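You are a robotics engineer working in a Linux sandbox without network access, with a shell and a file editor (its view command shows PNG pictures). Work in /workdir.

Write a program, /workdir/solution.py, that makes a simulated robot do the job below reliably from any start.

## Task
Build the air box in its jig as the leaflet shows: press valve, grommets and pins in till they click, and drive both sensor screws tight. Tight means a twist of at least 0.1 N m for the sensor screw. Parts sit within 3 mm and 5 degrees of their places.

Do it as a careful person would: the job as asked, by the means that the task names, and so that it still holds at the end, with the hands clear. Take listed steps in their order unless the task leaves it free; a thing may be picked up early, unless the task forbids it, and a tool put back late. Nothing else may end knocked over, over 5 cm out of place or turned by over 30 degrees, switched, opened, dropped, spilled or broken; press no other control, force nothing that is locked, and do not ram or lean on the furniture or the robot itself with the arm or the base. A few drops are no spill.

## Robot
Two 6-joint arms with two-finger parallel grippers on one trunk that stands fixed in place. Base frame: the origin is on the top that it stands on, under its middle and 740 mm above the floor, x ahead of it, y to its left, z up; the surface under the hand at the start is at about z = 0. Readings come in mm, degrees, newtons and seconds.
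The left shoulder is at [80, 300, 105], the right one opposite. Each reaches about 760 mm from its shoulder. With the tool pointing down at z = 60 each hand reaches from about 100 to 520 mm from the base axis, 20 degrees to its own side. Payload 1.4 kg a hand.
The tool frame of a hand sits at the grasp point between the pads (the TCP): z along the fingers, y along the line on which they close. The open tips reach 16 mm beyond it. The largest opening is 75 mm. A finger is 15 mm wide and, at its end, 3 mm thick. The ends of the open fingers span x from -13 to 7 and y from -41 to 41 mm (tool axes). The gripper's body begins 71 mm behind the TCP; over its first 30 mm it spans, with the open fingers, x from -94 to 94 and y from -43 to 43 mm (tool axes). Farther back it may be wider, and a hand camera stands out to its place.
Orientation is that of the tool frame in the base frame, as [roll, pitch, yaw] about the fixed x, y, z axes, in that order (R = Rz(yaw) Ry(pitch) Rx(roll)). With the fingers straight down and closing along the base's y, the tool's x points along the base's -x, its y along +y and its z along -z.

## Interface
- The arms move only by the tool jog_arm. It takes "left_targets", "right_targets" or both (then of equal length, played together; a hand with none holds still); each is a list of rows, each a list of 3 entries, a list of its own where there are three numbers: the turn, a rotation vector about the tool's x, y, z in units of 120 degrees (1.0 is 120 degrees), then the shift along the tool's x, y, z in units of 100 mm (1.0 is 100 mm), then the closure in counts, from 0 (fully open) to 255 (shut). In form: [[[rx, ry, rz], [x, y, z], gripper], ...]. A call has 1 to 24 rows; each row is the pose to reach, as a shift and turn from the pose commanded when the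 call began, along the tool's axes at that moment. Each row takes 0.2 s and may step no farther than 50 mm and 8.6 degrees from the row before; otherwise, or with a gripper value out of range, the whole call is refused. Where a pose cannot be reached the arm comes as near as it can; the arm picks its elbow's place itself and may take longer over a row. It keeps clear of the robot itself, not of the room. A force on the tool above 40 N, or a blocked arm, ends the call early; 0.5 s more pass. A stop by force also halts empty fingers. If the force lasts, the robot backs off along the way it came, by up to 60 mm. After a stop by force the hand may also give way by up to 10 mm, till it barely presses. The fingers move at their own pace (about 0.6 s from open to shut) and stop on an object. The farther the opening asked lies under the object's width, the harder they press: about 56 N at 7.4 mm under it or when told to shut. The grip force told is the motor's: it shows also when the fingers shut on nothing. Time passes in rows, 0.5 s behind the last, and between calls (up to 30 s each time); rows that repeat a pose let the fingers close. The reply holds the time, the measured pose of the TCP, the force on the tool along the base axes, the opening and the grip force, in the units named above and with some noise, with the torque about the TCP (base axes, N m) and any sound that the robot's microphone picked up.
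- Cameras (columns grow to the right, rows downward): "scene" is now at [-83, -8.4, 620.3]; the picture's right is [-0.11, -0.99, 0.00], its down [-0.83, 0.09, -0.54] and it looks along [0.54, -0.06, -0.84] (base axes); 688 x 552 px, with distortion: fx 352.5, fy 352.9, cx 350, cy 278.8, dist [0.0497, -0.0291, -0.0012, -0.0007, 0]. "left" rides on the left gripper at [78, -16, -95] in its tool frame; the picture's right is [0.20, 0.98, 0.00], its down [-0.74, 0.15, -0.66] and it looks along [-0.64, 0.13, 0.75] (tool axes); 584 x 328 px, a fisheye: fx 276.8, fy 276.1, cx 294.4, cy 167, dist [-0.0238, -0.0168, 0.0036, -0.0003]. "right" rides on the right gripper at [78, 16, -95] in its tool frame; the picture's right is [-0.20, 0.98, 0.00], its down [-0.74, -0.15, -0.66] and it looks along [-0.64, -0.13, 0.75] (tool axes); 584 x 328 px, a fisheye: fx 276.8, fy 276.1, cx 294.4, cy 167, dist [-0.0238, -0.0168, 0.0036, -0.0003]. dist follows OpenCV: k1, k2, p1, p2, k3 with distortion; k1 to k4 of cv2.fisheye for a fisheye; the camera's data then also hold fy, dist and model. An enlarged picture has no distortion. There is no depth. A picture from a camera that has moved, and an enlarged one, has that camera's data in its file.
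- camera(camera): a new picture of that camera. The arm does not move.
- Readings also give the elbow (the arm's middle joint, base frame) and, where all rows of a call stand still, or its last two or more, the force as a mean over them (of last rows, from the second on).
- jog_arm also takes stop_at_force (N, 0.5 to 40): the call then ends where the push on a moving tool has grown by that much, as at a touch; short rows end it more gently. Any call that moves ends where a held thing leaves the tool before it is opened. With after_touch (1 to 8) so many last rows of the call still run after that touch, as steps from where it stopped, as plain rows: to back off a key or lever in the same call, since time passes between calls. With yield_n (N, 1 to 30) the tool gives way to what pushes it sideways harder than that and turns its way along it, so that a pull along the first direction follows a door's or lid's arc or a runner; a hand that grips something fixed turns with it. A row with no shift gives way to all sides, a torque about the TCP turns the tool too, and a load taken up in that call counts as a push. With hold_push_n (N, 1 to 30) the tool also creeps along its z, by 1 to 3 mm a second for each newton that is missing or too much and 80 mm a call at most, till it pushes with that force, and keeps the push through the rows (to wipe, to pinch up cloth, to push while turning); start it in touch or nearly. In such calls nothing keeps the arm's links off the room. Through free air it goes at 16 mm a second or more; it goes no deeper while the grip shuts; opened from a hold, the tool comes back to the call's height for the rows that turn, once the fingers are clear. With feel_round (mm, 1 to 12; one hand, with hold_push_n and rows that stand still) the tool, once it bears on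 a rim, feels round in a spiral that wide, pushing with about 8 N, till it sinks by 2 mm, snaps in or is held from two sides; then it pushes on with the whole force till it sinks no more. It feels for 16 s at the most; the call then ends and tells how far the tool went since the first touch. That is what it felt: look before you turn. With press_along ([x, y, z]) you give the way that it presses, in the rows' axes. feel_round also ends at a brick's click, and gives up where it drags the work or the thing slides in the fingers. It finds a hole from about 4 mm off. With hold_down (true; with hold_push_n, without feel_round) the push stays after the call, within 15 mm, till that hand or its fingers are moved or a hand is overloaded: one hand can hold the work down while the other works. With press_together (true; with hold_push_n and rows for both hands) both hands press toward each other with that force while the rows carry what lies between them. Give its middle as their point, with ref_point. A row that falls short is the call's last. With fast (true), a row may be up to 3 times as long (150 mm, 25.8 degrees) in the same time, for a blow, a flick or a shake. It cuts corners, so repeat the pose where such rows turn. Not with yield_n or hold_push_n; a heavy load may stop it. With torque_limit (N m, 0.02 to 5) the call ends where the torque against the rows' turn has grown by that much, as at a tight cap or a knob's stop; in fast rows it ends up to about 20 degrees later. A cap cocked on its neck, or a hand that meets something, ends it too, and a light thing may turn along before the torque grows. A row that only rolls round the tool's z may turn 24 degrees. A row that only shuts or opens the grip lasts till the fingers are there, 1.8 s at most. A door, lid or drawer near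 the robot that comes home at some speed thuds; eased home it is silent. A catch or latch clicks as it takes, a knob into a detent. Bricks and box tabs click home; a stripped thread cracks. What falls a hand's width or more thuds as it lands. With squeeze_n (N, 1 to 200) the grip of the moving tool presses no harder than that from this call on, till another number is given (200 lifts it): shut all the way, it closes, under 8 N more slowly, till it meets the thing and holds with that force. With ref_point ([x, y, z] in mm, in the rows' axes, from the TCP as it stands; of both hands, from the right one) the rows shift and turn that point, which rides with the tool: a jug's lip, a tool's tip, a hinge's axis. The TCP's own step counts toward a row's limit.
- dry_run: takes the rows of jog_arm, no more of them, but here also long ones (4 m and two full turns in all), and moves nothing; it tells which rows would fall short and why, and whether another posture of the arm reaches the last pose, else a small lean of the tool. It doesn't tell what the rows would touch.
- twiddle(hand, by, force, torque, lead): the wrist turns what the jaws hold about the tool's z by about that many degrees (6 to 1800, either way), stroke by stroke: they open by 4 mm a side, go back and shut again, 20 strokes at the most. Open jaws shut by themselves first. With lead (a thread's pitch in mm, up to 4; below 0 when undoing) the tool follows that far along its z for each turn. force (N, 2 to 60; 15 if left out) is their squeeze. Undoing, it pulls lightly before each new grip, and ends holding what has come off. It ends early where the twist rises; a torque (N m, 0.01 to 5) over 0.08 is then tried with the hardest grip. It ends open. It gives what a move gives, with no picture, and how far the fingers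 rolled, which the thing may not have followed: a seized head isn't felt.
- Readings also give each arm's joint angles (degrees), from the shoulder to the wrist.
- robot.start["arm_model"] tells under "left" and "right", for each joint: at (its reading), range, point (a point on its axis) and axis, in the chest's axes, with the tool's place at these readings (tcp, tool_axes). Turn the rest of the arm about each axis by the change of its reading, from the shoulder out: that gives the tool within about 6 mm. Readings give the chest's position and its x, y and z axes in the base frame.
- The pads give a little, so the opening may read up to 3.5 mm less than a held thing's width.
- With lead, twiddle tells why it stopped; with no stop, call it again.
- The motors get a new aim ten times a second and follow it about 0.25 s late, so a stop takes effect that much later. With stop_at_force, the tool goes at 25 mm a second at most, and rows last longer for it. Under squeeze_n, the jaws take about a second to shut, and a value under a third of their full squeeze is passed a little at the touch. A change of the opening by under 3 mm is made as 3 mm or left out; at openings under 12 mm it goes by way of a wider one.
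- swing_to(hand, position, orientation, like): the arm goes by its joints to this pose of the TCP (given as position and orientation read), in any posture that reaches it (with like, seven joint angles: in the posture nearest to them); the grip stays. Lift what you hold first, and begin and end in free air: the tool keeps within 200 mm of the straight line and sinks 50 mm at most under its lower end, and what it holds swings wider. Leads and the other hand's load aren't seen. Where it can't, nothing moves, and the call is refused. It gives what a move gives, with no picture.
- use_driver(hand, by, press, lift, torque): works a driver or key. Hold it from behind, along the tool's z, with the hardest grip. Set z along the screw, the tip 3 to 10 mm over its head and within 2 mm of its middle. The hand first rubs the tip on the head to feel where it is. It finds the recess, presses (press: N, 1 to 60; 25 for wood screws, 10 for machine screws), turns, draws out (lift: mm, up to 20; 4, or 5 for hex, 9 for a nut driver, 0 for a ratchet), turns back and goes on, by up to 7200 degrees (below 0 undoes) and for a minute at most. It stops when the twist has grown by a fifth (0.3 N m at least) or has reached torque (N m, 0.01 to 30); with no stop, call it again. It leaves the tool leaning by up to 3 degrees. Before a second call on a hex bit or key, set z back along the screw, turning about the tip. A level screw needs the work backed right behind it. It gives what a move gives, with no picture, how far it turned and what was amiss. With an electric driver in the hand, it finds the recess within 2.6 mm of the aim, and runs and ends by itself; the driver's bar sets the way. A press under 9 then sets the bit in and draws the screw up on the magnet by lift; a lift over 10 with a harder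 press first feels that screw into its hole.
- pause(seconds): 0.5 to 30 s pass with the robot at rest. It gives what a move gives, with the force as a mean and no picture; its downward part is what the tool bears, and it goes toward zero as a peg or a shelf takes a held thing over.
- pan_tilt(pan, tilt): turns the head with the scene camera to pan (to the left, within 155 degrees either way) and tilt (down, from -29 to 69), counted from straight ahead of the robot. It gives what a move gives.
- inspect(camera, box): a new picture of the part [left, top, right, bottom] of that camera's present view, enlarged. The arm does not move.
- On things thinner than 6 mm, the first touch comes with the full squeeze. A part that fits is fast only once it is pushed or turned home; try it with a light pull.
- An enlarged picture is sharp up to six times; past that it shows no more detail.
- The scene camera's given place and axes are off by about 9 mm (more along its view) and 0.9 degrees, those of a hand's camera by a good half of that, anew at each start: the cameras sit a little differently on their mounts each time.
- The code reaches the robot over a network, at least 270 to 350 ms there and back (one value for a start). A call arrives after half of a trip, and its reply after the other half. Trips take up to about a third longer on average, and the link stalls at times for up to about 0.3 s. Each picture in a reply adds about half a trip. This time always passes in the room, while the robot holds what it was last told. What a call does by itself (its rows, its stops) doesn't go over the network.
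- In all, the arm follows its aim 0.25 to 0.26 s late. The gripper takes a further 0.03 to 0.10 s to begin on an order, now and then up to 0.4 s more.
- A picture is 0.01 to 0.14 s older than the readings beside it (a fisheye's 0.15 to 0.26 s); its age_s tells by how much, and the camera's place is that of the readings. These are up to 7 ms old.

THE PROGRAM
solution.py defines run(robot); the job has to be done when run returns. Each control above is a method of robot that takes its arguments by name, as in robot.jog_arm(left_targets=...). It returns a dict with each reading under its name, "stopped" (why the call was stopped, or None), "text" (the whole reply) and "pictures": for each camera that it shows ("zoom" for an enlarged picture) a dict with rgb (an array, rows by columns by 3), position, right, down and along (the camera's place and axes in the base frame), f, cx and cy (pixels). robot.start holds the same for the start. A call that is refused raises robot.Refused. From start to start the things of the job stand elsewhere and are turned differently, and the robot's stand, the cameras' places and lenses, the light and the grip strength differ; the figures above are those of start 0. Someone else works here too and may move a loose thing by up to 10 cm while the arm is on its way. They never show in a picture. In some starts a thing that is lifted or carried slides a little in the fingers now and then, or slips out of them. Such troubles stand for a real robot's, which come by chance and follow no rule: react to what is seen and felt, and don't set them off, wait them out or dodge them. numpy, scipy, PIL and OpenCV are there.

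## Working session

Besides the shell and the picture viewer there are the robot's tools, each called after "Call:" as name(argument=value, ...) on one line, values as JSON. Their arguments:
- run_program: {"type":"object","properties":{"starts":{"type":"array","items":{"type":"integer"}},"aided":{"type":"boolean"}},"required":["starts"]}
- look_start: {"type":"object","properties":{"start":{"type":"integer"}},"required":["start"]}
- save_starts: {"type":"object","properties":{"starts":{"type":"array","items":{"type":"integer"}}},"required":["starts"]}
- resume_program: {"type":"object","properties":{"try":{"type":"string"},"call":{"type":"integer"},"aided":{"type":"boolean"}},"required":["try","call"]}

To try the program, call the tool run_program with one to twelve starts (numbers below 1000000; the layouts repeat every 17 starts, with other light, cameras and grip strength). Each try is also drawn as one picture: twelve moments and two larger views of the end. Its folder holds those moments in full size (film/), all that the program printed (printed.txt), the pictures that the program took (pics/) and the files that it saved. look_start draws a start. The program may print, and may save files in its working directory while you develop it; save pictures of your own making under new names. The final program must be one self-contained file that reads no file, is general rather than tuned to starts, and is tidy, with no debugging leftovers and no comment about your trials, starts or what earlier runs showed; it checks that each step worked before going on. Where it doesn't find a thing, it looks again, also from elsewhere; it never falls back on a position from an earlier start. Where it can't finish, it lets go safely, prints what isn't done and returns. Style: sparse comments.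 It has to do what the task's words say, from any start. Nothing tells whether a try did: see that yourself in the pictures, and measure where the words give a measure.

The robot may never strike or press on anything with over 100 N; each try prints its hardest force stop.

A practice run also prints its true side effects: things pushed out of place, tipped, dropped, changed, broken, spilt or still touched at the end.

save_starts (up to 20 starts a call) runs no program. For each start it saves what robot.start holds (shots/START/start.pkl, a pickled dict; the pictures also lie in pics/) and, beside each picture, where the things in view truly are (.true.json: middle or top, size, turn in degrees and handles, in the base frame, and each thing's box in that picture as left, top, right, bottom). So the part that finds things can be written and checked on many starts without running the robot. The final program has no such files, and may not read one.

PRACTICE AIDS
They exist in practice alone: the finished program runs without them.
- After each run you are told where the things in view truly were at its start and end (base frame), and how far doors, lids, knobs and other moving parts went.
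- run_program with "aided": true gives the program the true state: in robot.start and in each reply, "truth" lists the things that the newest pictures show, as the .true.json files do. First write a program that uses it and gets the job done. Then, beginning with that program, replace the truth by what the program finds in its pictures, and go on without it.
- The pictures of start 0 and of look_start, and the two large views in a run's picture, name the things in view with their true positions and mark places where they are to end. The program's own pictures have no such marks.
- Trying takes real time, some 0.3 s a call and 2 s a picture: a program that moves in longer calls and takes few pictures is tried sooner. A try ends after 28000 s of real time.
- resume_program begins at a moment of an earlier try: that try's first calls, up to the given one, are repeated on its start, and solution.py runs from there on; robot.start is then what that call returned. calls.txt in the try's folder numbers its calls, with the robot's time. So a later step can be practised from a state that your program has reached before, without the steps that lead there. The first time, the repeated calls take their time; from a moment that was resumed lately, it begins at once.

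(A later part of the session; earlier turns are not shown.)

```bash
cd /workdir; cat src/f_plan.py
```

```text
# ---------------------------------------------------------------- grips

TIP = np.array([[6.5, 0, 15.5], [-4, 0, 15.5], [-7.5, 0, 12]])
PAD = np.array([1., 0, 8])
# Round parts as radius and height of the head, and radius and length of the shank.
HEADS = {'valve': (11, 11, 7, 7.2), 'grommet': (14.5, 10.8, 10, 11), 'pin': (8, 13, 4, 16), 'screw': (5.4, 4.1, 2.9, 14)}
NARROW = 5
ROUND_SCREW = 2 * HEADS['screw'][0] + NARROW


def hand_outline():
    """Points on the shut hand and wrist as x, y, z, the finger that carries them and their class of margin."""
    points = []
    for z in np.r_[15.5, 12:-13:-4, -20:-61:-8]:
        back, front, thick = (np.interp(-z, -FINGER[:, 0], FINGER[:, k]) for k in (1, 2, 3))
        points += [(x, side * y, z, side, 1 + (z < -15)) for x in np.linspace(back, front, 2 + (z > 15) + 2 * (z < -15))
                   for y in (0, thick) for side in (-1, 1)]
    points += [(x, y, z, 0, 3) for x in np.linspace(-94, 12, 6) for y in np.linspace(-43, 43, 5) for z in (-66, -95)]
    points += [(x, y, z, 0, 3) for x, z in ((35, -85), (55, -85), (78, -90), (95, -88), (106, -108), (95, -128))
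               for y in (-34, -11, 11, 34)]
    points += [(30 * math.cos(t) - 44, 30 * math.sin(t), z, 0, 3) for t in np.arange(8) * math.pi / 4
               for z in (-115, -140, -165)]
    return np.array(points)


HAND = hand_outline()


def hand_points(opening):
    return HAND[:, :3] + np.multiply.outer(np.multiply.outer(opening / 2, HAND[:, 3]), (0, 1, 0))


def opening_for(kind, width):
    return np.minimum(width + (16 if kind in LARGE else 10 if kind == 'screw' else 12), OPEN)


class Grips:
    """Tool poses in a part's frame with their widths and costs, and the turns that leave the part the same."""

    def __init__(self, grips, turns=(0,), clear_of=None):
        if clear_of:
            grips = [g for g in grips if clear_of.distance(apply(g[0], hand_points(g[1] + 8))).min() > 1]
        self.poses, self.widths, self.costs = map(np.array, zip(*grips))
        self.angles, self.turns = turns, np.array([pose(R=rz(a)) for a in turns])


def reaching(R, centre, beyond):
    """A tool pose with its pads at a point on a lying part's axis and its tips no farther than beyond past the axis."""
    tool = centre - R @ PAD
    side = np.sign(R[0, 2])
    tool[0] -= side * max(0, (side * (tool + TIP @ R.T)[:, 0]).max() - beyond)
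    return pose(tool, R)


def round_grips(radius, height, shank, length):
    """Grips across a round head from all angles, and some across the shank or end to end that only serve to carry."""
    grips, flat = [], height < 5
    beyond = radius - min(2, .15 * radius)
    ways = [(lean, beyond, 0.) for lean in range(-175, 181, 5)] + [(lean, 2.8, 1.5) for lean in range(30, 60, 5) if flat]
    for lean, past, cost in ways:
        T = reaching(ry(180 + lean), np.array([0, 0, height / 2]), past)
        tips = apply(T, TIP)[:, 2]
        T[2, 3] += max(0, (-4 if flat else 2) - tips.min()) * (abs(lean) < 70)
        T[2, 3] -= max(0, tips.max() - height + 2) * (abs(lean) > 110)
        grips.append((T, 2 * radius, cost))
    past = shank if flat else beyond
    for flip in (0, 180):
        endwise = reaching(ry(90) @ rz(90 + flip), np.array([0, 0, (height - length) / 2]), past - 1)
        grips += [(endwise @ pose((-x, 0, 0)), height + length, 5 + x) for x in (0, 3.5)]
        if length > 12:
            grips += [(reaching(ry(90 + lean) @ rz(flip), np.array([0, 0, -.62 * length]), past - .7), 2 * shank, 6.)
                      for lean in (-30, -15, 0, 15)]
    return Grips(grips, np.arange(0, 360, 7.5 if flat else 15))


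def side_grips(centre, width, turn, floor, most, cost=0., depths=(0,)):
    """Grips that close level across a place, leaning by up to most either way, with the tips above floor."""
    grips = []
    for flip, depth, lean in itertools.product((0, 180), depths, np.arange(-most, most + 1, 7.5)):
        R = rz(turn + flip) @ ry(180 + lean)
        tool = centre - R @ (PAD - depth * UP)
        tool[2] += max(0, floor - (tool + TIP @ R.T)[:, 2].min())
        grips.append((pose(tool, R), width, cost - .1 * depth))
    return grips


def on_tips(foot, R, x, width=0.):
    """A tool pose whose fingers' lowest corner is level with foot, and whose end is over it at x."""
    tool = foot - R @ (x, 0, TIP[0, 2])
    tool[2] += foot[2] - (tool + TIP @ R.T)[:, 2].min() + abs(R[2, 1]) * (width / 2 + FINGER[0, 3])
    return pose(tool, R)


GRIPS = {kind: round_grips(*sizes) for kind, sizes in HEADS.items()}
GRIPS['housing'] = Grips(
    [g for a in (-1, 1) for g in side_grips(np.array([0, 65.8 * a, 60]), 3.6, 0, 57, 37.5)
     + side_grips(np.array([96.5 * a, 0, 60]), 3.2, 90, 57, 37.5, 3)] + side_grips(np.array([0, 83, 26]), 38, 90, 10, 7.5, 4),
    clear_of=SHAPES['housing'])
GRIPS['filter'] = Grips(side_grips(np.array([0, 0, 46]), 12, 0, 41, 52.5)
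                        + side_grips(np.array([0, 0, 46]), 50, 90, 41, 52.5, 1), (0, 180), SHAPES['filter'])
GRIPS['cover'] = Grips(side_grips(np.array([-6, 0, 50]), 36, 0, 42, 60) + side_grips(np.array([54, 0, 65]), 44, 90, 59, 60, 1.5),
                       clear_of=SHAPES['cover'])
GRIPS['sensor'] = Grips(side_grips(np.array([0, 0, 14]), 23.2, 90, 7, 90, 0, (0, -5))
                        + side_grips(np.array([0, -6.2, 14]), 34.5, 0, 7, 90, 1, (0, -5)))
# The shut fingers with their lowest corner on the origin.
TOUCHES = Grips([(on_tips(np.zeros(3), ry(180 + lean), np.interp(lean, (-10, 10), (6.5, -4))), 0, 0.)
                 for lean in range(-50, 51, 10)], np.arange(0, 360, 15))


def resting(kind, R):
    """A part turned by R, standing on a level plane with its middle over the origin."""
    shape = SHAPES[kind]
    return pose(np.r_[-(R @ shape.middle)[:2], -(shape.corners @ R[2]).min()], R)


def stable_turns(shape, centre):
    faces = np.unique(ConvexHull(shape.corners).equations.round(3), axis=0)
    feet = centre - faces[:, :3] * (faces @ np.r_[centre, 1])[:, None]
    downs = faces[(feet @ faces[:, :3].T + faces[:, 3]).max(1) < .2, :3]
    return [turn_onto(down + [1e-6, 0, 0], -UP) for down in downs]


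RESTS = {kind: [resting(kind, R) for R in turns] for kind, turns in dict(
    **dict.fromkeys(PLATES + LARGE, [rz(0)]), sensor=stable_turns(SHAPES['sensor'], np.array([0, -1, 7.])),
    valve=map(ry, (0, 180, 90, 77, 64)), grommet=map(ry, (0, 180, 90, 78, 66)), pin=map(ry, (90, 180)),
    screw=map(ry, (78, 180))).items()}

# ---------------------------------------------------------------- room to move

MARGINS, GAPS = (0, 1, 4, 10, 25), np.array([0, 0, 2, 5, 40])
RISE = pose(UP) - pose()
CORNER, CELLS = np.array([-400, -1100]), np.array([1400, 2200])


def relief(thing):
    """The heights of a thing on the grid of cells, as its first cell and a patch."""
    corners = apply(thing.T, thing.shape.corners)
    first = np.floor(corners[:, :2].min(0)).astype(int) - 1
    patch = np.zeros(np.ceil(corners[:, :2].max(0)).astype(int) + 2 - first, np.float32)
    for planes, ball in zip(thing.shape.planes, thing.shape.balls):
        normals = planes[:, :3] @ thing.T[:3, :3].T
        ends, rise = planes[:, 3] + normals @ thing.T[:3, 3] + .3, np.where(np.abs(normals[:, 2]) < 1e-5, 1e-5, normals[:, 2])
        centre = apply(thing.T, ball[:3])[:2] - first
        (x0, y0), (x1, y1) = np.maximum(centre - ball[3] - 1, 0).astype(int), np.minimum(centre + ball[3] + 2, patch.shape).astype(int)
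        x, y = np.ogrid[x0 + first[0]:x1 + first[0], y0 + first[1]:y1 + first[1]]
        z = ((ends - normals[:, 0] * x[..., None]) - normals[:, 1] * y[..., None]) / rise
        top, bottom = z[..., rise > 0].min(-1), z[..., rise < 0].max(-1)
        patch[x0:x1, y0:y1] = np.maximum(patch[x0:x1, y0:y1], np.where(top >= bottom, top - .3, 0))
    return first - CORNER, patch


class Ground:
    """How high things stand on the bench, widened by each of the margins."""

    def __init__(self, things, unknown):
        heights = unknown.copy()
        for thing in things:
            if thing.relief is None or norm(between(thing.relief[0], thing.T)) > .3:
                thing.relief = thing.T, *relief(thing)
            _, (x, y), patch = thing.relief
            if min(x, y) >= 0 and np.all(np.add((x, y), patch.shape) <= CELLS):
                area = heights[x:x + patch.shape[0], y:y + patch.shape[1]]
                np.maximum(area, patch, out=area)
        heights = np.int16(10 * heights + .5)
        self.tenths = np.array([cv2.dilate(heights, np.ones((2 * m + 1,) * 2)) for m in MARGINS])

    def height(self, points, margin=1):
        x, y = np.moveaxis(np.clip(np.round(points[..., :2]).astype(int) - CORNER, 0, CELLS - 1), -1, 0)
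        return self.tenths[margin, x, y] / 10

    def clearance(self, arm, q, opening, load=None, care=0):
        """How far the arm at each of these readings is from touching the bench or itself; care shifts the margins."""
        frames = arm.frames(q)
        tool = frames[-1]
        hand = hand_points(np.broadcast_to(opening, len(q)))
        classes = HAND[:, 4].astype(int)
        if load is not None:
            hand = np.concatenate([hand, np.broadcast_to(load, (len(q), *load.shape))], 1)
            classes = np.r_[classes, np.ones(len(load), int)]
        points = hand @ tool[:, :3, :3].transpose(0, 2, 1) + tool[:, None, :3, 3]
        gaps = points[..., 2] - self.height(points, np.minimum(classes + care, 4)) - GAPS[classes]
        elbow, wrist, knuckle = (frame[:, None, :3, 3] for frame in frames[2:5])
        motor = knuckle - np.array([[35], [68]]) * frames[3][:, None, :3, 0]
        limbs = np.concatenate([elbow, (elbow + wrist) / 2, wrist, knuckle, motor], 1)
        out = np.minimum(gaps.min(1), (limbs[..., 2] - self.height(limbs, 4) - GAPS[4]).min(1))
        return np.minimum(out, crowding(arm, q) - 50)


def crowding(arm, q):
    """How near the hand comes to the middle of the arm's own links or its foot, or the arm to the pole."""
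    frames = arm.frames(q)
    points = HAND[HAND[:, 2] > -130, :3][::3] @ frames[-1][:, :3, :3].transpose(0, 2, 1) + frames[-1][:, None, :3, 3]
    foot, shoulder, elbow, wrist = (frame[:, None, :3, 3] for frame in frames[:4])
    limbs = np.concatenate([*np.linspace(shoulder, elbow, 4), *np.linspace(elbow, wrist, 7)], 1)
    out = np.minimum(norm(points[..., :2], axis=-1).min(1) + 12, norm(limbs[..., :2], axis=-1).min(1) - 35)
    for a, b in ((foot * (1, 1, 0), foot), (shoulder, elbow), (elbow, wrist)):
        t = np.clip(np.sum((points - a) * (b - a), -1) / np.sum((b - a) ** 2, -1), 0, 1)
        out = np.minimum(out, norm(points - a - t[..., None] * (b - a), axis=-1).min(1))
    for posture in arm.refused:
        out[norm((q - posture) * (1, 1, 1, .7, .7, .4), axis=1) < 7] = 0
    return out


def climb(arm, q, heights):
    """Postures above q, leaning outward and drawn in as far as the wrist needs."""
    T, (out, axis) = arm.frames(q)[-1], rz(q[0]).T[:2]
    changes = sorted(itertools.product(range(0, 70, 2), (0, 15, 30, 60, 90)), key=lambda c: c[0] + c[1])
    poses = np.array([pose(T[:3, 3] - pull * out, rot(-lean * axis) @ T[:3, :3]) for lean, pull in changes])
    postures = [q]
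    for height in heights:
        options = arm.reach(poses + height * RISE)
        options = options[leeway(options) > min(5, leeway(q) - .1)]
        postures.append(options[0] if len(options) else postures[-1])
    return postures


def resample(corners, step):
    """Joint angles along a chain of postures, about a step of the hand apart, and the way gone at each."""
    corners = np.array(corners)
    way = np.r_[0, np.cumsum(1e-6 + norm(np.diff(corners, axis=0) * (7, 7, 6, 5, 5, 4.5), axis=1))]
    at = step(way[-1]) if callable(step) else np.linspace(0, way[-1], int(way[-1] / step) + 2)
    return np.array([np.interp(at, way, c) for c in corners.T]).T, at


def route(arm, start, goal, ground, opening, load):
    """A chain of postures that stays well clear of everything once it has left its ends, or as clear as can be; or None."""
    heights = (15, 30, 50, 75, 105, 140, 180, 230)
    up, down = climb(arm, start, heights), climb(arm, goal, heights)
    ends = min(ground.clearance(arm, np.array([start, goal]), opening, load).min(), 0) - .5

    def chains():
        yield [up[:a + 1] + down[b::-1] for a in range(len(up)) for b in range(len(down))]
        middle = np.array([-5, 85, 65, 0, 0.])
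        vias = [[np.r_[start[0], middle], np.r_[goal[0], middle]]]
        vias += [[q] for q in np.where(arm.chance.random((60, 6)) < .5, up[4], down[4]) + arm.chance.normal(0, 12, (60, 6))
                 if leeway(q) > 5 and ground.clearance(arm, q[None], opening, load, 3) > 30]
        yield [up[:a + 1] + via + down[b::-1] for via in vias[:25] for a, b in ((1, 1), (3, 3), (5, 5), (8, 8), (1, 5), (5, 1))]

    fallbacks = [(0., None)]
    for options in chains():
        for chain in sorted(options, key=lambda c: resample(c, 1e3)[1][-1]):
            path, _ = resample(chain, 14)
            tips = arm.frames(path)[-1][:, :3, 3]
            aside = np.minimum(*(norm((tips - end) * (1, 1, .05), axis=1) for end in tips[[0, -1]]))
            spare = ground.clearance(arm, path, opening, load) - ends
            wide = np.where(aside < 40, 99, ground.clearance(arm, path, opening, load, 3))
            if np.all(spare >= np.minimum(.4 * aside, 15)) and np.all(wide > np.minimum(30, .3 * aside)):
                return chain
            if np.all(spare >= np.minimum(.1 * aside, 4)):
                fallbacks.append((np.min(spare / (np.minimum(aside, 60) + 1)), chain))
    return max(fallbacks, key=lambda f: f[0])[1]


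def grip_costs(arm, kind, T, ground, push=0., lift=30., grips=None, slack=0.):
    """What each grip, in each of the part's turns, costs with the part at T; inf where it can't be had."""
    grips = grips or GRIPS[kind]
    tools = T @ grips.turns[None] @ grips.poses[:, None]
    costs = np.full(tools.shape[:2], np.inf)
    k, s = np.nonzero((tools[..., 2, 2] < -.1) & (np.abs(tools[..., 2, 1]) < .45))
    tools = tools[k, s]
    q = arm.reach(tools)
    room = np.minimum(leeway(q), leeway(arm.reach(tools + lift * RISE)) + 2)
    if push:
        room = np.minimum(room, leeway(q + wind_up(arm.frames(q), -push * UP, tools[:, :3, 3])) + 2)
    keep = room > 3
    if keep.any():
        k, s, q, room, tools = (x[keep] for x in (k, s, q, room, tools))
        gap, tight = ground.clearance(arm, q, opening_for(kind, grips.widths[k])), np.zeros(len(q))
        for spare in (NARROW, 1):
            short = gap < -slack
            if short.any():
                gap[short] = ground.clearance(arm, q[short], grips.widths[k[short]] + spare, care=-1)
                tight += short * (1 + (spare < NARROW))
        lean = np.arccos(np.clip(-tools[:, 2, 2], -1, 1)) / DEG
        sight = np.linspace(PAD, arm.eye[:3, 3], 14)[2:] @ tools[:, :3, :3].transpose(0, 2, 1) + tools[:, None, :3, 3]
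        blind = np.any(ground.height(sight, 0) > sight[..., 2] + 8, 1)
        if kind in LARGE:
            blind = blind + np.maximum(.6 - unit(sight[:, -1] - sight[:, 0])[:, 2], 0)
        costs[k, s] = np.where(gap < -slack, np.inf, grips.costs[k] / 2 + (lean / 35) ** 2 + 40 * tools[:, 2, 1] ** 2
                               + 8 / room + .5 / (.3 + np.maximum(gap, 0)) - 2 * np.minimum(gap, 0)
                               + 3 * tight + 5 * blind + np.maximum(110 - crowding(arm, q), 0) / 8)
    return costs


def cheapest_way(arms, kind, start, goals, stops, ground, ready, slack):
    """The legs (arm, grip, where to) that bring a part to one of its goals, by way of stops if need be.

    A goal is (cost, pose, push, lift); a stop is (pose at which it is let go, pose in which it comes to rest).
    The arm that is ready is preferred; slack is how far the first grip may cut into the margins.
    """
    def costs(T, *how, **options):
        return np.concatenate([grip_costs(arm, kind, T, ground, *how, **options).min(1) + arm.handicap[kind]
                               + (arm is not ready) for arm in arms])

    leave, enter = [costs(start, slack=slack)], [np.inf]
    finish = np.array([goal[0] + costs(*goal[1:]) for goal in goals])
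    best = [(0., [])]
    for extra in ([], stops):
        for release, rest in extra:
            enter.append(costs(release))
            leave.append(costs(rest) if np.isfinite(enter[-1]).any() else enter[-1])
            best.append((np.inf, []))
        for _ in range(3 * bool(extra)):
            reached = np.array([total + c for (total, _), c in zip(best, leave)])
            for n in range(1, len(best)):
                i, k = np.unravel_index(np.argmin(reached + enter[n]), reached.shape)
                if reached[i, k] + enter[n][k] + 6 < best[n][0]:
                    best[n] = reached[i, k] + enter[n][k] + 6, best[i][1] + [(k, extra[n - 1][0])]
        totals = np.array([total + c for (total, _), c in zip(best, leave)])[:, None] + finish
        i, g, k = np.unravel_index(np.argmin(totals), totals.shape)
        if totals[i, g, k] < 12 or extra is stops:
            break
    if not np.isfinite(totals[i, g, k]):
        return None
    count = len(GRIPS[kind].poses)
    return totals[i, g, k], [(arms[k // count], k % count, T) for k, T in best[i][1] + [(k, goals[g][1])]]


def free_spots(ground, mat, radius, arms, keep_off, most):
    """Bare places on the mat where the arms work well, spread out, the roomiest first."""
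    step = 4
    heights = ground.tenths[2, ::step, ::step] / 10
    room, tall = (step * cv2.distanceTransform(np.uint8(free), cv2.DIST_L2, 5) for free in (mat & (heights < 1), heights < 30))
    cells = np.argwhere(room > radius + 14)
    spots, room, tall = cells * step + CORNER, room[tuple(cells.T)], tall[tuple(cells.T)]
    reach = np.array([norm(spots - (60, 300 * arm.side), axis=1) for arm in arms])
    merit = (np.minimum(room - radius, 50) + .5 * np.minimum(tall, 120) + .6 * np.minimum(norm(spots - keep_off, axis=1), 230)
             - np.maximum(190 - norm(spots, axis=1), 0) - np.maximum(110 - spots[:, 0], 0))
    chosen = []
    for zone in itertools.islice(itertools.cycle([reach.max(0)] + list(reach)), most):
        value = merit - np.maximum(np.abs(zone - 290) - 50, 0)
        if len(value) and value.max() > 0:
            chosen.append(spots[value.argmax()])
            merit = merit - 300 * np.maximum(1 - norm(spots - chosen[-1], axis=1) * math.sqrt(most) / 240, 0)
    return chosen


def stops_for(kind, spots):
    """Where a part may be set down on its way, as (pose when let go, pose at rest)."""
    yaws = range(0, 360, 45)
    if kind in ('valve', 'grommet'):
        poses = [(ry(0), ry(0))] + [(rz(yaw) @ ry(tilt), rz(yaw) @ ry(90)) for yaw in yaws for tilt in (90, 102)]
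    elif kind in HEADS:
        poses = [(rz(yaw) @ RESTS[kind][0][:3, :3],) * 2 for yaw in yaws]
    else:
        poses = [(rz(yaw) @ R,) * 2 for yaw in yaws for R in [rx(0), rx(-90)][:1 + (kind == 'sensor')]]
    return [tuple(shifted(resting(kind, R), (*spot, 0)) for R in pair) for spot in spots for pair in poses]


def widest_stroke(arm, foot, ground):
    """The cost and the tool's poses of the best clockwise turn of the fingers round a screw that stands at foot."""
    step, best = 4, (np.inf, None)
    outward = unit(np.cross(foot - (60, 300 * arm.side, 0), UP))
    for lean, x, tilt in itertools.product(range(-55, 51, 5), (-3.5, -1, 1.5, 4), (0, 4, 8)):
        start = on_tips(foot, ry(180 + lean), x)
        rise = apply(start, (x, 0, TIP[0, 2]))[2] - foot[2] + 5 * math.sin(tilt * DEG)
        if rise > 2.1 or x + 6.5 * math.sin(lean * DEG) > 5.5:
            continue
        tools = np.array([on_tips(foot, rot(tilt * outward) @ rz(-yaw) @ start[:3, :3], x, 11) for yaw in range(0, 360, step)])
        q = arm.reach(tools)
        good = (leeway(q) > 1.5) & (leeway(arm.reach(tools + 9 * RISE)) > 0)
        if good.any():
            good[good] = (ground.clearance(arm, q[good], ROUND_SCREW, care=-1) > -.6) & (crowding(arm, q[good]) > 75)
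        for count in range(15, 4, -1):
            windows = (np.arange(len(tools))[:, None] + np.arange(count)) % len(tools)
            windows = windows[good[windows].all(1) & (np.abs(np.diff(q[windows], axis=1)).max((1, 2)) < 20)]
            if len(windows):
                room = np.minimum(leeway(q)[windows].min(1), 8)
                cost = 2 * rise + .3 * tilt + abs(lean) / 30 - .2 * room.max() - 10 * math.log(count - 2.5)
                best = min(best, (cost, tools[windows[room.argmax()]]), key=lambda b: b[0])
                break
    return best
```

```bash
cd /workdir; cat src/e_arm.py; cat src/c_models.py
```

```text
# ---------------------------------------------------------------- the arms

LOW, HIGH = np.array([-148, -88, 2, -88, -88, -118.]), np.array([148, 118, 175, 88, 88, 118.])
FOREARM, TOOL = np.array([-60, 0, 245.]), np.array([44, 0, 166.3])
STIFFNESS = np.array([80, 80, 80, 10, 10, 10.])
FRICTION = np.array([.4, 1, .8, .7, .55, .5])
PLAY = np.array([.14, .05, .02, .05, .05, .05])
OPEN = 75.
SUBSETS = [used for n in range(1, 7) for used in itertools.combinations(range(6), n)]


def hinge(axis, angles, offset):
    """Poses that are shifted by offset and then turned about one of their axes."""
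    T = np.zeros(np.shape(angles) + (4, 4))
    i, j = (axis + 1) % 3, (axis + 2) % 3
    T[..., axis, axis] = T[..., 3, 3] = 1
    T[..., i, i] = T[..., j, j] = np.cos(angles * DEG)
    T[..., j, i] = np.sin(angles * DEG)
    T[..., i, j] = -T[..., j, i]
    T[..., :3, 3] = offset
    return T


def links(side, q):
    """The frames at the six joints and at the tool, for any number of joint vectors."""
    a, b, c, d, e, f = np.moveaxis(np.asarray(q, float), -1, 0)
    steps = [hinge(2, a, (60, 300 * side, 105.1)), hinge(1, b, (20, 0, 0)), hinge(1, c, (0, 0, 264)),
             hinge(1, d, FOREARM), hinge(0, -e, (0, 0, 74)), hinge(2, f, (0, 0, 0)), pose(TOOL)]
    return list(itertools.accumulate(steps, np.matmul))


def solve(side, T):
    """Joint angles for any number of tool poses; nan where out of reach."""
    R = T[..., :3, :3]
    wrist = T[..., :3, 3] - R @ TOOL - (60, 300 * side, 105.1)
    a = np.arctan2(wrist[..., 1], wrist[..., 0])
    cos, sin = np.cos(a)[..., None], np.sin(a)[..., None]
    ahead, across = cos * R[..., 0, :] + sin * R[..., 1, :], cos * R[..., 1, :] - sin * R[..., 0, :]
    e = np.arcsin(np.clip(across[..., 2], -1, 1))
    f = np.arctan2(across[..., 0], across[..., 1])
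    pitch = np.arctan2(ahead[..., 2], R[..., 2, 2])
    r = np.hypot(wrist[..., 0], wrist[..., 1]) - 20 - 74 * np.sin(pitch)
    z = wrist[..., 2] - 74 * np.cos(pitch)
    length = norm(FOREARM)
    k = (r * r + z * z - 264 ** 2 - length ** 2) / (2 * 264 * length)
    bend = np.arccos(np.where(np.abs(k) < 1, k, np.nan))
    b = np.arctan2(r, z) - np.arctan2(length * np.sin(bend), 264 + length * k)
    c = bend - math.atan2(FOREARM[0], FOREARM[2])
    return wrap(np.stack([a, b, c, pitch - b - c, e, f], -1) / DEG)


def leeway(q):
    """How far the joints are from their stops and the elbow from being straight."""
    room = np.minimum(np.minimum(q - LOW, HIGH - q).min(-1), np.minimum(q[..., 2] - 26, 82 - np.abs(q[..., 4])))
    return np.nan_to_num(room, nan=-99.)


def jacobian(frames, point):
    """The nudge of a point on the tool for a degree at each joint."""
    axes = np.stack([sign * F[..., :3, k] for F, k, sign in zip(frames, (2, 1, 1, 1, 0, 2), (1, 1, 1, 1, -1, 1))], -2)
    arms = np.stack([point - F[..., :3, 3] for F in frames[:6]], -2)
    return np.swapaxes(np.concatenate([np.cross(axes, arms) * DEG, axes], -1), -1, -2)


def wind_up(frames, force, point):
    """How much farther the joints must be sent for a point of the tool to push with this force."""
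    return force @ jacobian(frames, point)[..., :3, :] / (1000 * DEG * DEG * STIFFNESS)


def carried(lever):
    """Turns a nudge about one point into the same nudge about a point this far off."""
    M = np.eye(6)
    M[:3, 3:] = np.cross(np.eye(3), lever).T * DEG
    return M


def holding_torques(frames):
    masses = [(1.5, 2, (0, 0, 0)), (1., 2, FOREARM / 2), (.45, 3, (0, 0, 10)), (.4, 5, (0, 0, 35)), (.9, 6, (-25, 0, -95))]
    torques = np.zeros(6)
    for k, (mass, link, point) in enumerate(masses):
        point = (frames[1][:3, 3] + frames[2][:3, 3]) / 2 if k == 0 else apply(frames[link], point)
        torques[:k + 2] -= (9.81e-3 * mass / DEG * jacobian(frames, point)[2])[:k + 2]
    return torques


def tool_pose(reply, name):
    return pose(reply[name + '_position'], Rotation.from_euler('xyz', reply[name + '_orientation'], degrees=True).as_matrix())


def rows_for(moves, openings):
    """Rows for the robot, with turns that go on past half a turn without a jump."""
    rows, turn = [], np.zeros(3)
    for move, opening in zip(moves, openings):
        v = rotvec(move)
        turn = min(v, v - 360 * unit(v), key=lambda x: norm(x - turn))
        rows.append([(turn / 120).tolist(), (move[:3, 3] / 100).tolist(), round(255 * (1 - np.clip(opening / OPEN, 0, 1)))])
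    return rows


def camera_pose(picture):
    axes = np.column_stack([picture['right'], picture['down'], picture['along']])
    return pose(picture['position'], Rotation.from_matrix(axes).as_matrix())


class Setback(Exception):
    """A step failed in a way that a new look may mend."""


class Stopped(Setback):
    """A move ended early."""


class Arm:
    """One arm: its readings, a filter for where it truly is, and moves that allow for its soft joints.

    The filter holds joint offsets, give under the arm's weight, a nudge of the base, a nudge of the tool
    in its own axes, and what is left over near the present posture.
    """
    OFFSETS, GIVE, BASE, MOUNT, LOCAL = slice(0, 6), slice(6, 10), slice(10, 16), slice(16, 22), slice(22, 28)
    LEFT_OVER = np.array([.7, .7, .7, .15, .15, .15])

    def __init__(self, robot, name):
        self.robot, self.name, self.side = robot, name, 1 if name == 'left' else -1
        self.x = np.zeros(28)
        self.x[self.GIVE] = .06, .03, .22, .3
        self.P = np.diag(np.square(np.r_[.7, .5, .5, 2, 2.5, 2.5, .06, .06, .15, .2, 7, 7, 2, .4, .6, .7,
                                         1.2, .6, 1.2, .5, .5, .5, self.LEFT_OVER]))
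        self.lens = robot.start['pictures'][name]
        self.eye = self.given_eye = inv(tool_pose(robot.start, name)) @ camera_pose(self.lens)
        self.q, self.way = None, np.zeros(6)
        self.drag, self.drag_cov = np.c_[np.zeros(6), FRICTION], np.array([np.diag([.25, .2]) ** 2] * 6)
        self.held, self.calibrated, self.in_step = None, False, False
        self.opening, self.sounds, self.refused = OPEN, '', []
        self.read(robot.start)
        self.aim = self.q.copy()

    def read(self, reply):
        j = reply[self.name + '_joint angles']
        self.track(np.array([-self.side * j[0], j[1], j[3], j[4], self.side * (j[5] - 90), -self.side * j[6]]),
                   tool_pose(reply, self.name))
        self.width, self.twist = reply[self.name + '_width'], reply[self.name + '_moment'][2]

    def track(self, q, T):
        """Takes the joint readings q, made finer by the tool's pose as read."""
        frames = links(self.side, q)
        J = jacobian(frames, T[:3, 3]) / np.array([[.1]] * 3 + [[.05]] * 3)
        q = q + np.linalg.solve(J.T @ J + 400 * np.eye(6), J.T @ (between(frames[-1], T) / ([.1] * 3 + [.05] * 3)))
        if self.q is not None:
            self.way = np.clip(self.way + (q - self.q) / .15, -1, 1)
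            keep = np.ones(28)
            keep[self.LOCAL] = math.exp(-norm((q - self.q) * [2, 2, 2, 1, 1, .5]) / 120)
            self.x *= keep
            self.P *= np.outer(keep, keep)
            self.P[self.LOCAL, self.LOCAL] += np.diag(self.LEFT_OVER ** 2 * (1 - keep[-1] ** 2))
        self.q = q

    def model(self, q, way=0.):
        """The true tool pose at these readings, and how it changes with the filter's state."""
        torques = holding_torques(links(self.side, q))[1:5]
        frames = links(self.side, q + self.x[self.OFFSETS] + np.r_[0, self.x[self.GIVE] * torques, 0] - PLAY * way)
        foot = pose(frames[0][:3, 3])
        T = nudged(foot, self.x[self.BASE]) @ inv(foot) @ frames[-1] @ nudged(np.eye(4), self.x[self.MOUNT])
        J = jacobian(frames, frames[-1][:3, 3])
        return nudged(T, self.x[self.LOCAL]), np.hstack(
            [J, J[:, 1:5] * torques, carried(T[:3, 3] - foot[:3, 3]), np.kron(np.eye(2), T[:3, :3]), np.eye(6)])

    @property
    def T(self):
        return self.model(self.q, self.way)[0]

    @property
    def offsets(self):
        """About what must be added to the readings to give the joints' true angles."""
        return self.x[self.OFFSETS] + np.r_[0, self.x[self.GIVE] * (5, 4, .3, 0), 0]

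    @property
    def ends(self):
        """What must go before and after a pose of the nominal arm to give the true one."""
        foot = pose((60, 300 * self.side, 105))
        return nudged(foot, self.x[self.BASE]) @ inv(foot), nudged(np.eye(4), self.x[self.MOUNT])

    def frames(self, q):
        """Nearly the true frames of the joints and the tool, for any number of readings."""
        base, mount = self.ends
        *frames, tool = links(self.side, q + self.offsets)
        return [base @ frame for frame in frames] + [base @ tool @ mount]

    def reach(self, T):
        """Nearly the readings for any number of true tool poses."""
        base, mount = self.ends
        return solve(self.side, inv(base) @ T @ inv(mount)) - self.offsets

    def joints(self, T, way=0.):
        """The readings at which the tool is truly at T."""
        q = rough = self.reach(T)
        for _ in range(3):
            if not np.isnan(q).any():
                q = q + rough - self.reach(self.model(q, way)[0])
        return q

    def camera(self):
        """The camera's pose, its covariance, and how it changes with the filter's state."""
        T, J = self.model(self.q, self.way)
        J = carried(T[:3, :3] @ self.eye[:3, 3]) @ J
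        return T @ self.eye, J @ self.P @ J.T, J

    def picture(self, centre, radius=math.inf):
        """A view from the hand's camera that takes in a ball, or as much round its middle as there is."""
        p, size = apply(inv(self.camera()[0]), centre), np.array(self.lens['rgb'].shape[1::-1])
        half = np.clip(self.lens['f'] * radius / norm(p), size[0] / 12, size[1] / 2)
        middle = (self.lens['cx'], self.lens['cy']) + self.lens['f'] * angle(p, UP) * DEG * unit(p[:2])
        middle = np.clip(middle, half + (50, 0), size - half - (50, 0))
        zoom = self.robot.inspect(camera=self.name, box=np.r_[middle - half, middle + half].tolist())['pictures']['zoom']
        T = camera_pose(zoom) @ inv(self.given_eye)
        if norm(between(links(self.side, self.q)[-1], T)) > .4:
            self.track(solve(self.side, T), T)
        T, cov, _ = self.camera()
        view = View(zoom, T)
        view.cov = cov
        return view

    def learn(self, seen, cov):
        """Takes in a camera pose that was fitted with camera() as its prior."""
        T, prior, J = self.camera()
        gain = self.P @ J.T @ np.linalg.inv(prior)
        self.x += gain @ between(T, seen)
        self.P += gain @ (cov - prior) @ gain.T

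    def call(self, control, **arguments):
        try:
            reply = getattr(self.robot, control)(**arguments)
        except self.robot.Refused as refusal:
            self.aim, self.in_step = self.q.copy(), False
            raise Stopped(str(refusal)) from None
        self.read(reply)
        self.sounds += ''.join(line for line in reply['text'].splitlines() if line.startswith('heard'))
        if reply['stopped'] or 'out of reach' in reply['text']:
            self.aim, self.in_step = self.q.copy(), False
            self.drag_cov[:, 0, 0] += 1
            raise Stopped(reply['stopped'] or 'out of reach')

    def play(self, aims, openings=None):
        """Sends the joints through these aims, one for each row, with more rows where a step is too long."""
        self.fall_in()
        rows, last = [], self.aim
        for aim, opening in zip(aims, openings or [self.opening] * len(aims)):
            aim = np.clip(aim, LOW + .3, HIGH - .3)
            for n in itertools.count(1):
                path = np.linspace(last, aim, n + 1)
                poses = links(self.side, path)[-1]
                if all(norm(d[:3]) < 46 and norm(d[3:]) < 8.3 for d in map(between, poses, poses[1:])):
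                    break
            rows += [(q, T, opening) for q, T in zip(path[1:], poses[1:])]
            last = aim
        for first in range(0, len(rows), 24):
            path, poses, widths = zip(*rows[first:first + 24])
            targets = rows_for(inv(links(self.side, self.aim)[-1]) @ np.array(poses), widths)
            self.aim, self.opening = path[-1], widths[-1]
            self.call('jog_arm', **{self.name + '_targets': targets})

    def check(self, path, opening):
        """Asks whether the robot's own guard lets these postures pass, and remembers the first that it doesn't."""
        self.fall_in()
        rows = rows_for(inv(links(self.side, self.aim)[-1]) @ links(self.side, path)[-1], [opening] * len(path))
        short = re.search(r'row (\d+): the arm would meet', self.robot.dry_run(**{self.name + '_targets': rows})['text'])
        if short:
            self.refused.append(path[int(short[1]) - 1])
            raise Setback('the arm would meet the robot')

    def fall_in(self):
        """After a stop the motors' aim is not known; a move to a pose given outright sets it again."""
        if not self.in_step:
            T = links(self.side, self.q)[-1]
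            self.aim, self.in_step, self.drag[:, 0] = self.q.copy(), True, 0
            with suppress(Stopped):
                self.call('swing_to', hand=self.name, position=T[:3, 3].tolist(),
                          orientation=Rotation.from_matrix(T[:3, :3]).as_euler('xyz', degrees=True).tolist())

    def fingers(self, opening):
        self.play([self.aim], [opening])

    def lag(self, way):
        """How far the aim must lead each joint for it to move this way."""
        return self.drag[:, 0] + way * self.drag[:, 1]

    def steer(self, path, rest=2, free=True, push=0., opening=None):
        """Follows joint readings, a row for each, then rests. Without a push, it ends with the joints at ease."""
        before, path = self.q, np.array(path)
        if np.isnan(path).any():
            raise Stopped('out of reach')
        steps = np.diff(np.vstack([before, path]), axis=0)
        ways, way = [], np.zeros(6)
        for step in steps[::-1]:
            way = np.where(np.abs(step) > .03, np.sign(step), way)
            ways.insert(0, way)
        for k in range(1, len(ways)):
            ways[k] = np.where(ways[k] == 0, ways[k - 1], ways[k])
        aims = list(path + [self.lag(way) for way in ways] + push)
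        last = aims[-1]
        aims += [last] * rest + ([] if np.any(push) else [path[-1] + self.lag(0)])
        self.play(aims, None if opening is None else [opening] * len(aims))
        travel = np.abs(steps).sum(0)
        self.drag_cov += np.minimum(travel.max() / 25, 1) * np.diag([.2, .06]) ** 2 + np.diag([.04, .02]) ** 2
        for j in np.nonzero(ways[-1] * free)[0]:
            h = np.array([1, ways[-1][j]])
            gain = self.drag_cov[j] @ h / (h @ self.drag_cov[j] @ h + (.08 + .01 * min(travel.max(), 15)) ** 2)
            self.drag[j] += gain * np.clip(last[j] - self.q[j] - h @ self.drag[j], -1, 1)
            self.drag_cov[j] -= np.outer(gain, h @ self.drag_cov[j])
            self.way[j] = ways[-1][j]

    def line(self, T, step=12., **options):
        """A straight move of the tool, from where it is."""
        start, d = self.T, between(self.T, T)
        n = math.ceil(max(norm(d[:3]) / step, norm(d[3:]) / 6, 1))
        way = np.clip((self.joints(T) - self.q) / .15 + self.way, -1, 1)
        path = np.array([self.joints(nudged(start, d * k / n), way) for k in range(1, n + 1)])
        self.steer(np.where(np.abs(path - self.q).max(0) < .12, self.q, path), **options)

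    def settle(self, T, point=(1, 0, 12), weights=None, within=.5, tries=5):
        """Brings a point of the tool to its place at T with as few joints as will do; gives what it is still off by.

        A joint cannot slide by less than a few tenths of a degree, so it backs off and comes again.
        """
        weights = np.diag([1, 1, 1, .25, .25, .25]) if weights is None else weights
        for attempt in range(tries + 1):
            here = self.T @ pose(point)
            d = weights @ between(here, T @ pose(point))
            if attempt == tries or norm(d) < within:
                return norm(d)
            J = weights @ jacobian(self.frames(self.q), here[:3, 3])
            options = []
            for used in map(list, SUBSETS):
                step = np.zeros(6)
                step[used] = np.linalg.solve(J[:, used].T @ J[:, used] + .01 * np.eye(len(used)), J[:, used].T @ d)
                options.append((norm(np.r_[J @ step - d, .13 * J[:, used].ravel()]) + .02 * len(used), step, used))
            _, step, used = min(options, key=lambda o: o[0])
            way = np.zeros(6)
            way[used] = np.where(np.abs(step) > .45, np.sign(step), np.where(self.way < 0, -1, 1))[used]
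            goal = self.q + step + PLAY * (way - self.way) * np.abs(way)
            back = np.where((goal - self.q) * way > .45, self.q, goal - .55 * way)
            self.steer([back] * 2 * bool(np.any(back != self.q)) + [goal])
# ---------------------------------------------------------------- the parts

PLATES, LARGE = ('jig', 'rack', 'stand'), ('housing', 'filter', 'cover')
SMALL = ('sensor', 'grommet', 'valve', 'pin', 'screw')
COUNTS = dict(housing=1, filter=1, cover=1, sensor=1, grommet=3, valve=1, pin=4, screw=2)
EARS = [(-124, 0), (124, 38), (124, -38)]
LUGS = list(itertools.product((-60, 60), (-80, 80)))
BOSS = (-40, -14.6)
SCREW_HOLES = [(-53, 0), (-5, 0)]
SOCKET = (-32, 0)
RACK_HOLES = {'grommet': [(-90, 26), (-28, 26), (34, 26)], 'valve': [(90, 26)],
              'pin': [(x, -30) for x in (-75, -25, 25, 75)]}
STAND_HOLES = {'sensor': [(-55, 30)], 'screw': [(-70, -32), (-25, -32)]}
TOPS = dict(housing=(0, 0, 4.4), filter=(0, 0, 57), cover=(-6, 0, 65), sensor=(0, 0, 23.7), grommet=(0, 0, 11.5),
            valve=(0, 0, 11), pin=(0, 0, 13), screw=(0, 0, 4.1))
FLANGE = 68.4

# The leaflet's steps: where a part ends on its host, how deep it goes in, how high it may stay once it has found its
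# way, from how far aside it does, from how high it comes, and the push in N.
Seat = namedtuple('Seat', 'kind host at depth stop mouth lift push')
SEATS = [Seat('housing', 'jig', (0, 0, 12), 16, 5, 4, 30, 0),
         Seat('valve', 'housing', (*BOSS, 12), 7.2, 6.3, 1.6, 20, 30),
         *[Seat('grommet', 'housing', (*ear, 55), 11, 7.5, 1.7, 23, 30) for ear in EARS],
         Seat('filter', 'housing', (0, 0, 25.5), 30, 5, 2.3, 52, 0),
         Seat('cover', 'housing', (0, 0, 63), 7, 3.8, 2.2, 24, 0),
         *[Seat('pin', 'cover', (*lug, 13), 16, 12, 2.1, 26, 30) for lug in LUGS],
         Seat('sensor', 'cover', (*SOCKET, 65), 23.7, 4, 1.5, 32, 0),
         *[Seat('screw', 'cover', (*hole, 75.4), 7, 1.4, 1.4, 15, 0) for hole in SCREW_HOLES]]
BORES = {'grommet': 10.3, 'valve': 7.3, 'pin': 4.3, 'sensor': 7.3, 'screw': 2.7}


def plate(x, y, top, inset, bolt, holes=()):
    s = Shape(2)
    s.box(-x, x, -y, y, 0, top)
    for a, b in itertools.product((-1, 1), repeat=2):
        for radius in (bolt, bolt / 2):
            s.ring((a * (x - inset), b * (y - inset), top), radius)
    for kind in holes:
        for hole in holes[kind]:
            s.ring((*hole, top), BORES[kind])
    return s


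def jig_shape():
    s = plate(148.6, 88.6, 12, 8.6, 4)
    section = np.array([[0, 12], [12, 12], [12, 28], [4, 28], [0, 23]])
    blocks = [(turn, 61, x, 17) for turn in (0, 180) for x in (-53, 53)] + [(90, 91, 0, 18), (270, 91, 0, 18)]
    for turn, out, x, half in blocks:
        s.prism(*[np.c_[np.full(5, x + end), section + [out, 0]] @ rz(turn).T for end in (-half, half)])
    for ear in EARS:
        s.lathe((*ear, 0), [(13, 12), (13, 54)])
    return s


def stand_shape():
    s = plate(100, 55, 18, 7, 3, STAND_HOLES)
    s.lathe((60, 0, 0), [(11, 18), (11, 60)])
    s.block(38, 82, -22, 22, 60, 118, 12)  # the screwdriver's handle
    return s


def housing_shape():
    s = Shape(2)
    for x, y, z, r in ((98, 67.6, 69.5, 10), (98, 67.6, 51, 10), (95, 64, 69.5, 9), (95, 64, 55.5, 9),
                       (86, 56, 55.5, 6), (86, 56, 4.4, 6), (89.5, 61, 0, 10)):
        s.loop(outline(-x, x, -y, y, z, r))
    for xi, yi, x, y, low, high in ((95, 64, 98, 67.6, 51, 69.5), (86, 56, 89.5, 61, 0, 55.5), (86, 56, 95, 64, 51, 55.5)):
        for a in (-1, 1):
            s.block(*sorted((a * xi, a * x)), 3 - y, y - 3, low, high)
            s.block(3 - x, x - 3, *sorted((a * yi, a * y)), low, high)
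    s.block(-86, 86, -56, 56, 0, 4.4)
    for x, y in EARS:
        s.lathe((x, y, 0), [(17, 43), (17, 55)])
        s.ring((x, y, 55), 10)
        s.block(*sorted((.72 * x, .9 * x)), y - 10, y + 10, 43, 54)
    for lug in LUGS:
        s.lathe((*lug, 0), [(11, 58), (11, 70)])
        s.ring((*lug, 70), 4.9)
    s.lathe((*BOSS, 0), [(12, 4.4), (12, 12)])
    s.ring((*BOSS, 12), 7.3)
    s.lathe((0, 0, 29), [(19, 61), (19, 94)], rx(-90))
    s.ring((0, 94, 29), 15.7, rx(-90))
    return s


def filter_shape():
    s = Shape(2)
    s.box(-93, 93, -63, 63, 32, 38, 8.5)
    s.box(-83.5, 83.5, -52.5, 52.5, 0, 32)
    s.box(-25, 25, -6, 6, 38, 57)
    for a in (-1, 1):
        s.loop(outline(-77.4, 77.4, 5 * a, 50 * a, 38))
    return s


def cover_shape():
    s = Shape(2)
    s.box(-98, 98, -68, 68, 7, 11, 12.5)
    s.block(-93, 93, -63, 63, 0, 7, 8)
    s.solid(outline(-93, 93, -63, 63, 11, 8, 1), outline(-74, 74, -44, 44, 39, 8, 1))
    s.loop(outline(-93, 93, -63, 63, 11, 8))
    for lug in LUGS:
        s.lathe((*lug, 0), [(11, 7), (11, 13)])
        s.ring((*lug, 13), 5.1)
    s.box(-63, 5, -18, 18, 39, 65)
    s.block(5, 28, -18, 18, 39, 56)
    s.loop(outline(SOCKET[0] - 7.5, SOCKET[0] + 7.5, -7.2, 7.2, 65))
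    for hole in SCREW_HOLES:
        s.ring((*hole, 65), 2.9)
    s.lathe((54, 0, 0), [(22, 39), (22, 79)])
    s.ring((54, 0, 79), 17.6)
    return s


def sensor_shape():
    s = Shape(.8)
    s.box(-29, 35, -11, 11, 0, 3.4)
    for x, y in SCREW_HOLES:
        s.ring((x - SOCKET[0], y, 3.4), 3.6)
    shoulder, top = outline(-11.6, 11.6, -11, 11, 21.7, 2, 1), outline(-9.6, 9.6, -9, 9, 23.7, .1, 1)
    s.prism(shoulder - [0, 0, 17.3], shoulder)
    s.solid(shoulder, top)
    s.loop(top[::2])
    s.box(-6.1, 6.1, -23.5, -11, 9, 20.6)
    s.box(-6.9, 6.9, -6, 6, -23.7, 0)
    return s


def turned(profile, rings=None, bore=0):
    s = Shape(.8)
    s.lathe((0, 0, 0), profile, rings=rings)
    if bore:
        s.ring((0, 0, profile[-1][1]), bore)
    return s


def pole_shape():
    s = Shape(20)
    s.lathe((0, 0, 0), [(55, 0), (55, 16), (44, 16), (44, 60), (26, 60), (26, 160)])
    return s


def base_shape():
    s = Shape(2)
    for radius, low, high in ((40, 0, 60), (52, 60, 140)):
        s.block(-radius, radius, -radius, radius, low, high, .58 * radius)
    for a in (-1, 1):
        s.edge((35.5 * a, -90, 2), (35.5 * a, -35, 2))
        for y in (-90, -50):
            s.ring((20 * a, y, 2), 2.7)
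    s.edge((-25, -100, 2), (25, -100, 2))
    return s


SHAPES = {name: shape.done() for name, shape in dict(
    jig=jig_shape(), rack=plate(115, 55, 18, 7, 3, RACK_HOLES), stand=stand_shape(), pole=pole_shape(), base=base_shape(),
    housing=housing_shape(), filter=filter_shape(), cover=cover_shape(), sensor=sensor_shape(),
    valve=turned([(5.8, -7.2), (7, -6), (7, 0), (11, 0), (11, 9.6), (9.5, 11)], (0, 2, 3, 4, 5)),
    grommet=turned([(8.6, -11), (10, -9.6), (10, 0), (14.5, 0), (14.5, 10), (9, 10), (9, 11.5)], (0, 3, 4, 6), 3.1),
    pin=turned([(2.6, -16), (4, -14.6), (4, 0), (8, 0), (8, 11.8), (6.8, 13)], (0, 2, 3, 5)),
    screw=turned([(1.9, -14), (2.9, -13), (2.9, 0), (5.4, 0), (5.4, 3), (4.3, 4.1)], (0, 2, 3, 5))).items()}

# ---------------------------------------------------------------- the hand

# Sections of a finger as (z, back, front, thickness), from its tip up.
FINGER = np.array([[15.5, -4, 6.5, 2.8], [12, -7.5, 6.6, 3.3], [-12.3, -29, 7, 7.3], [-39, -55, 10, 16],
                   [-60, -94, 12, 25]])


def fingers_shape(width):
    s = Shape(1)
    for side in (-1, 1):
        def place(points):
            return (np.array(points, float) + [0, width / 2, 0]) * [1, side, 1]

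        sections = [place(outline(back, front, 0, thick, z)) for z, back, front, thick in FINGER]
        for low, high in zip(sections, sections[1:]):
            s.solid(low, high)
        for ends in (((6.6, 2.9, 14), (6.7, 7.25, -12.3)), ((6.5, .8, 15), (6.5, 2.2, 15)),
                     ((5.5, 0, 14.7), (-3.5, 0, 14.2)), ((-6.8, 0, 12.1), (-16.8, 0, 1.5))):
            s.edge(*place(ends))
    s.block(-94, 14, -75, 75, -95, -60)
    return s.done()
```

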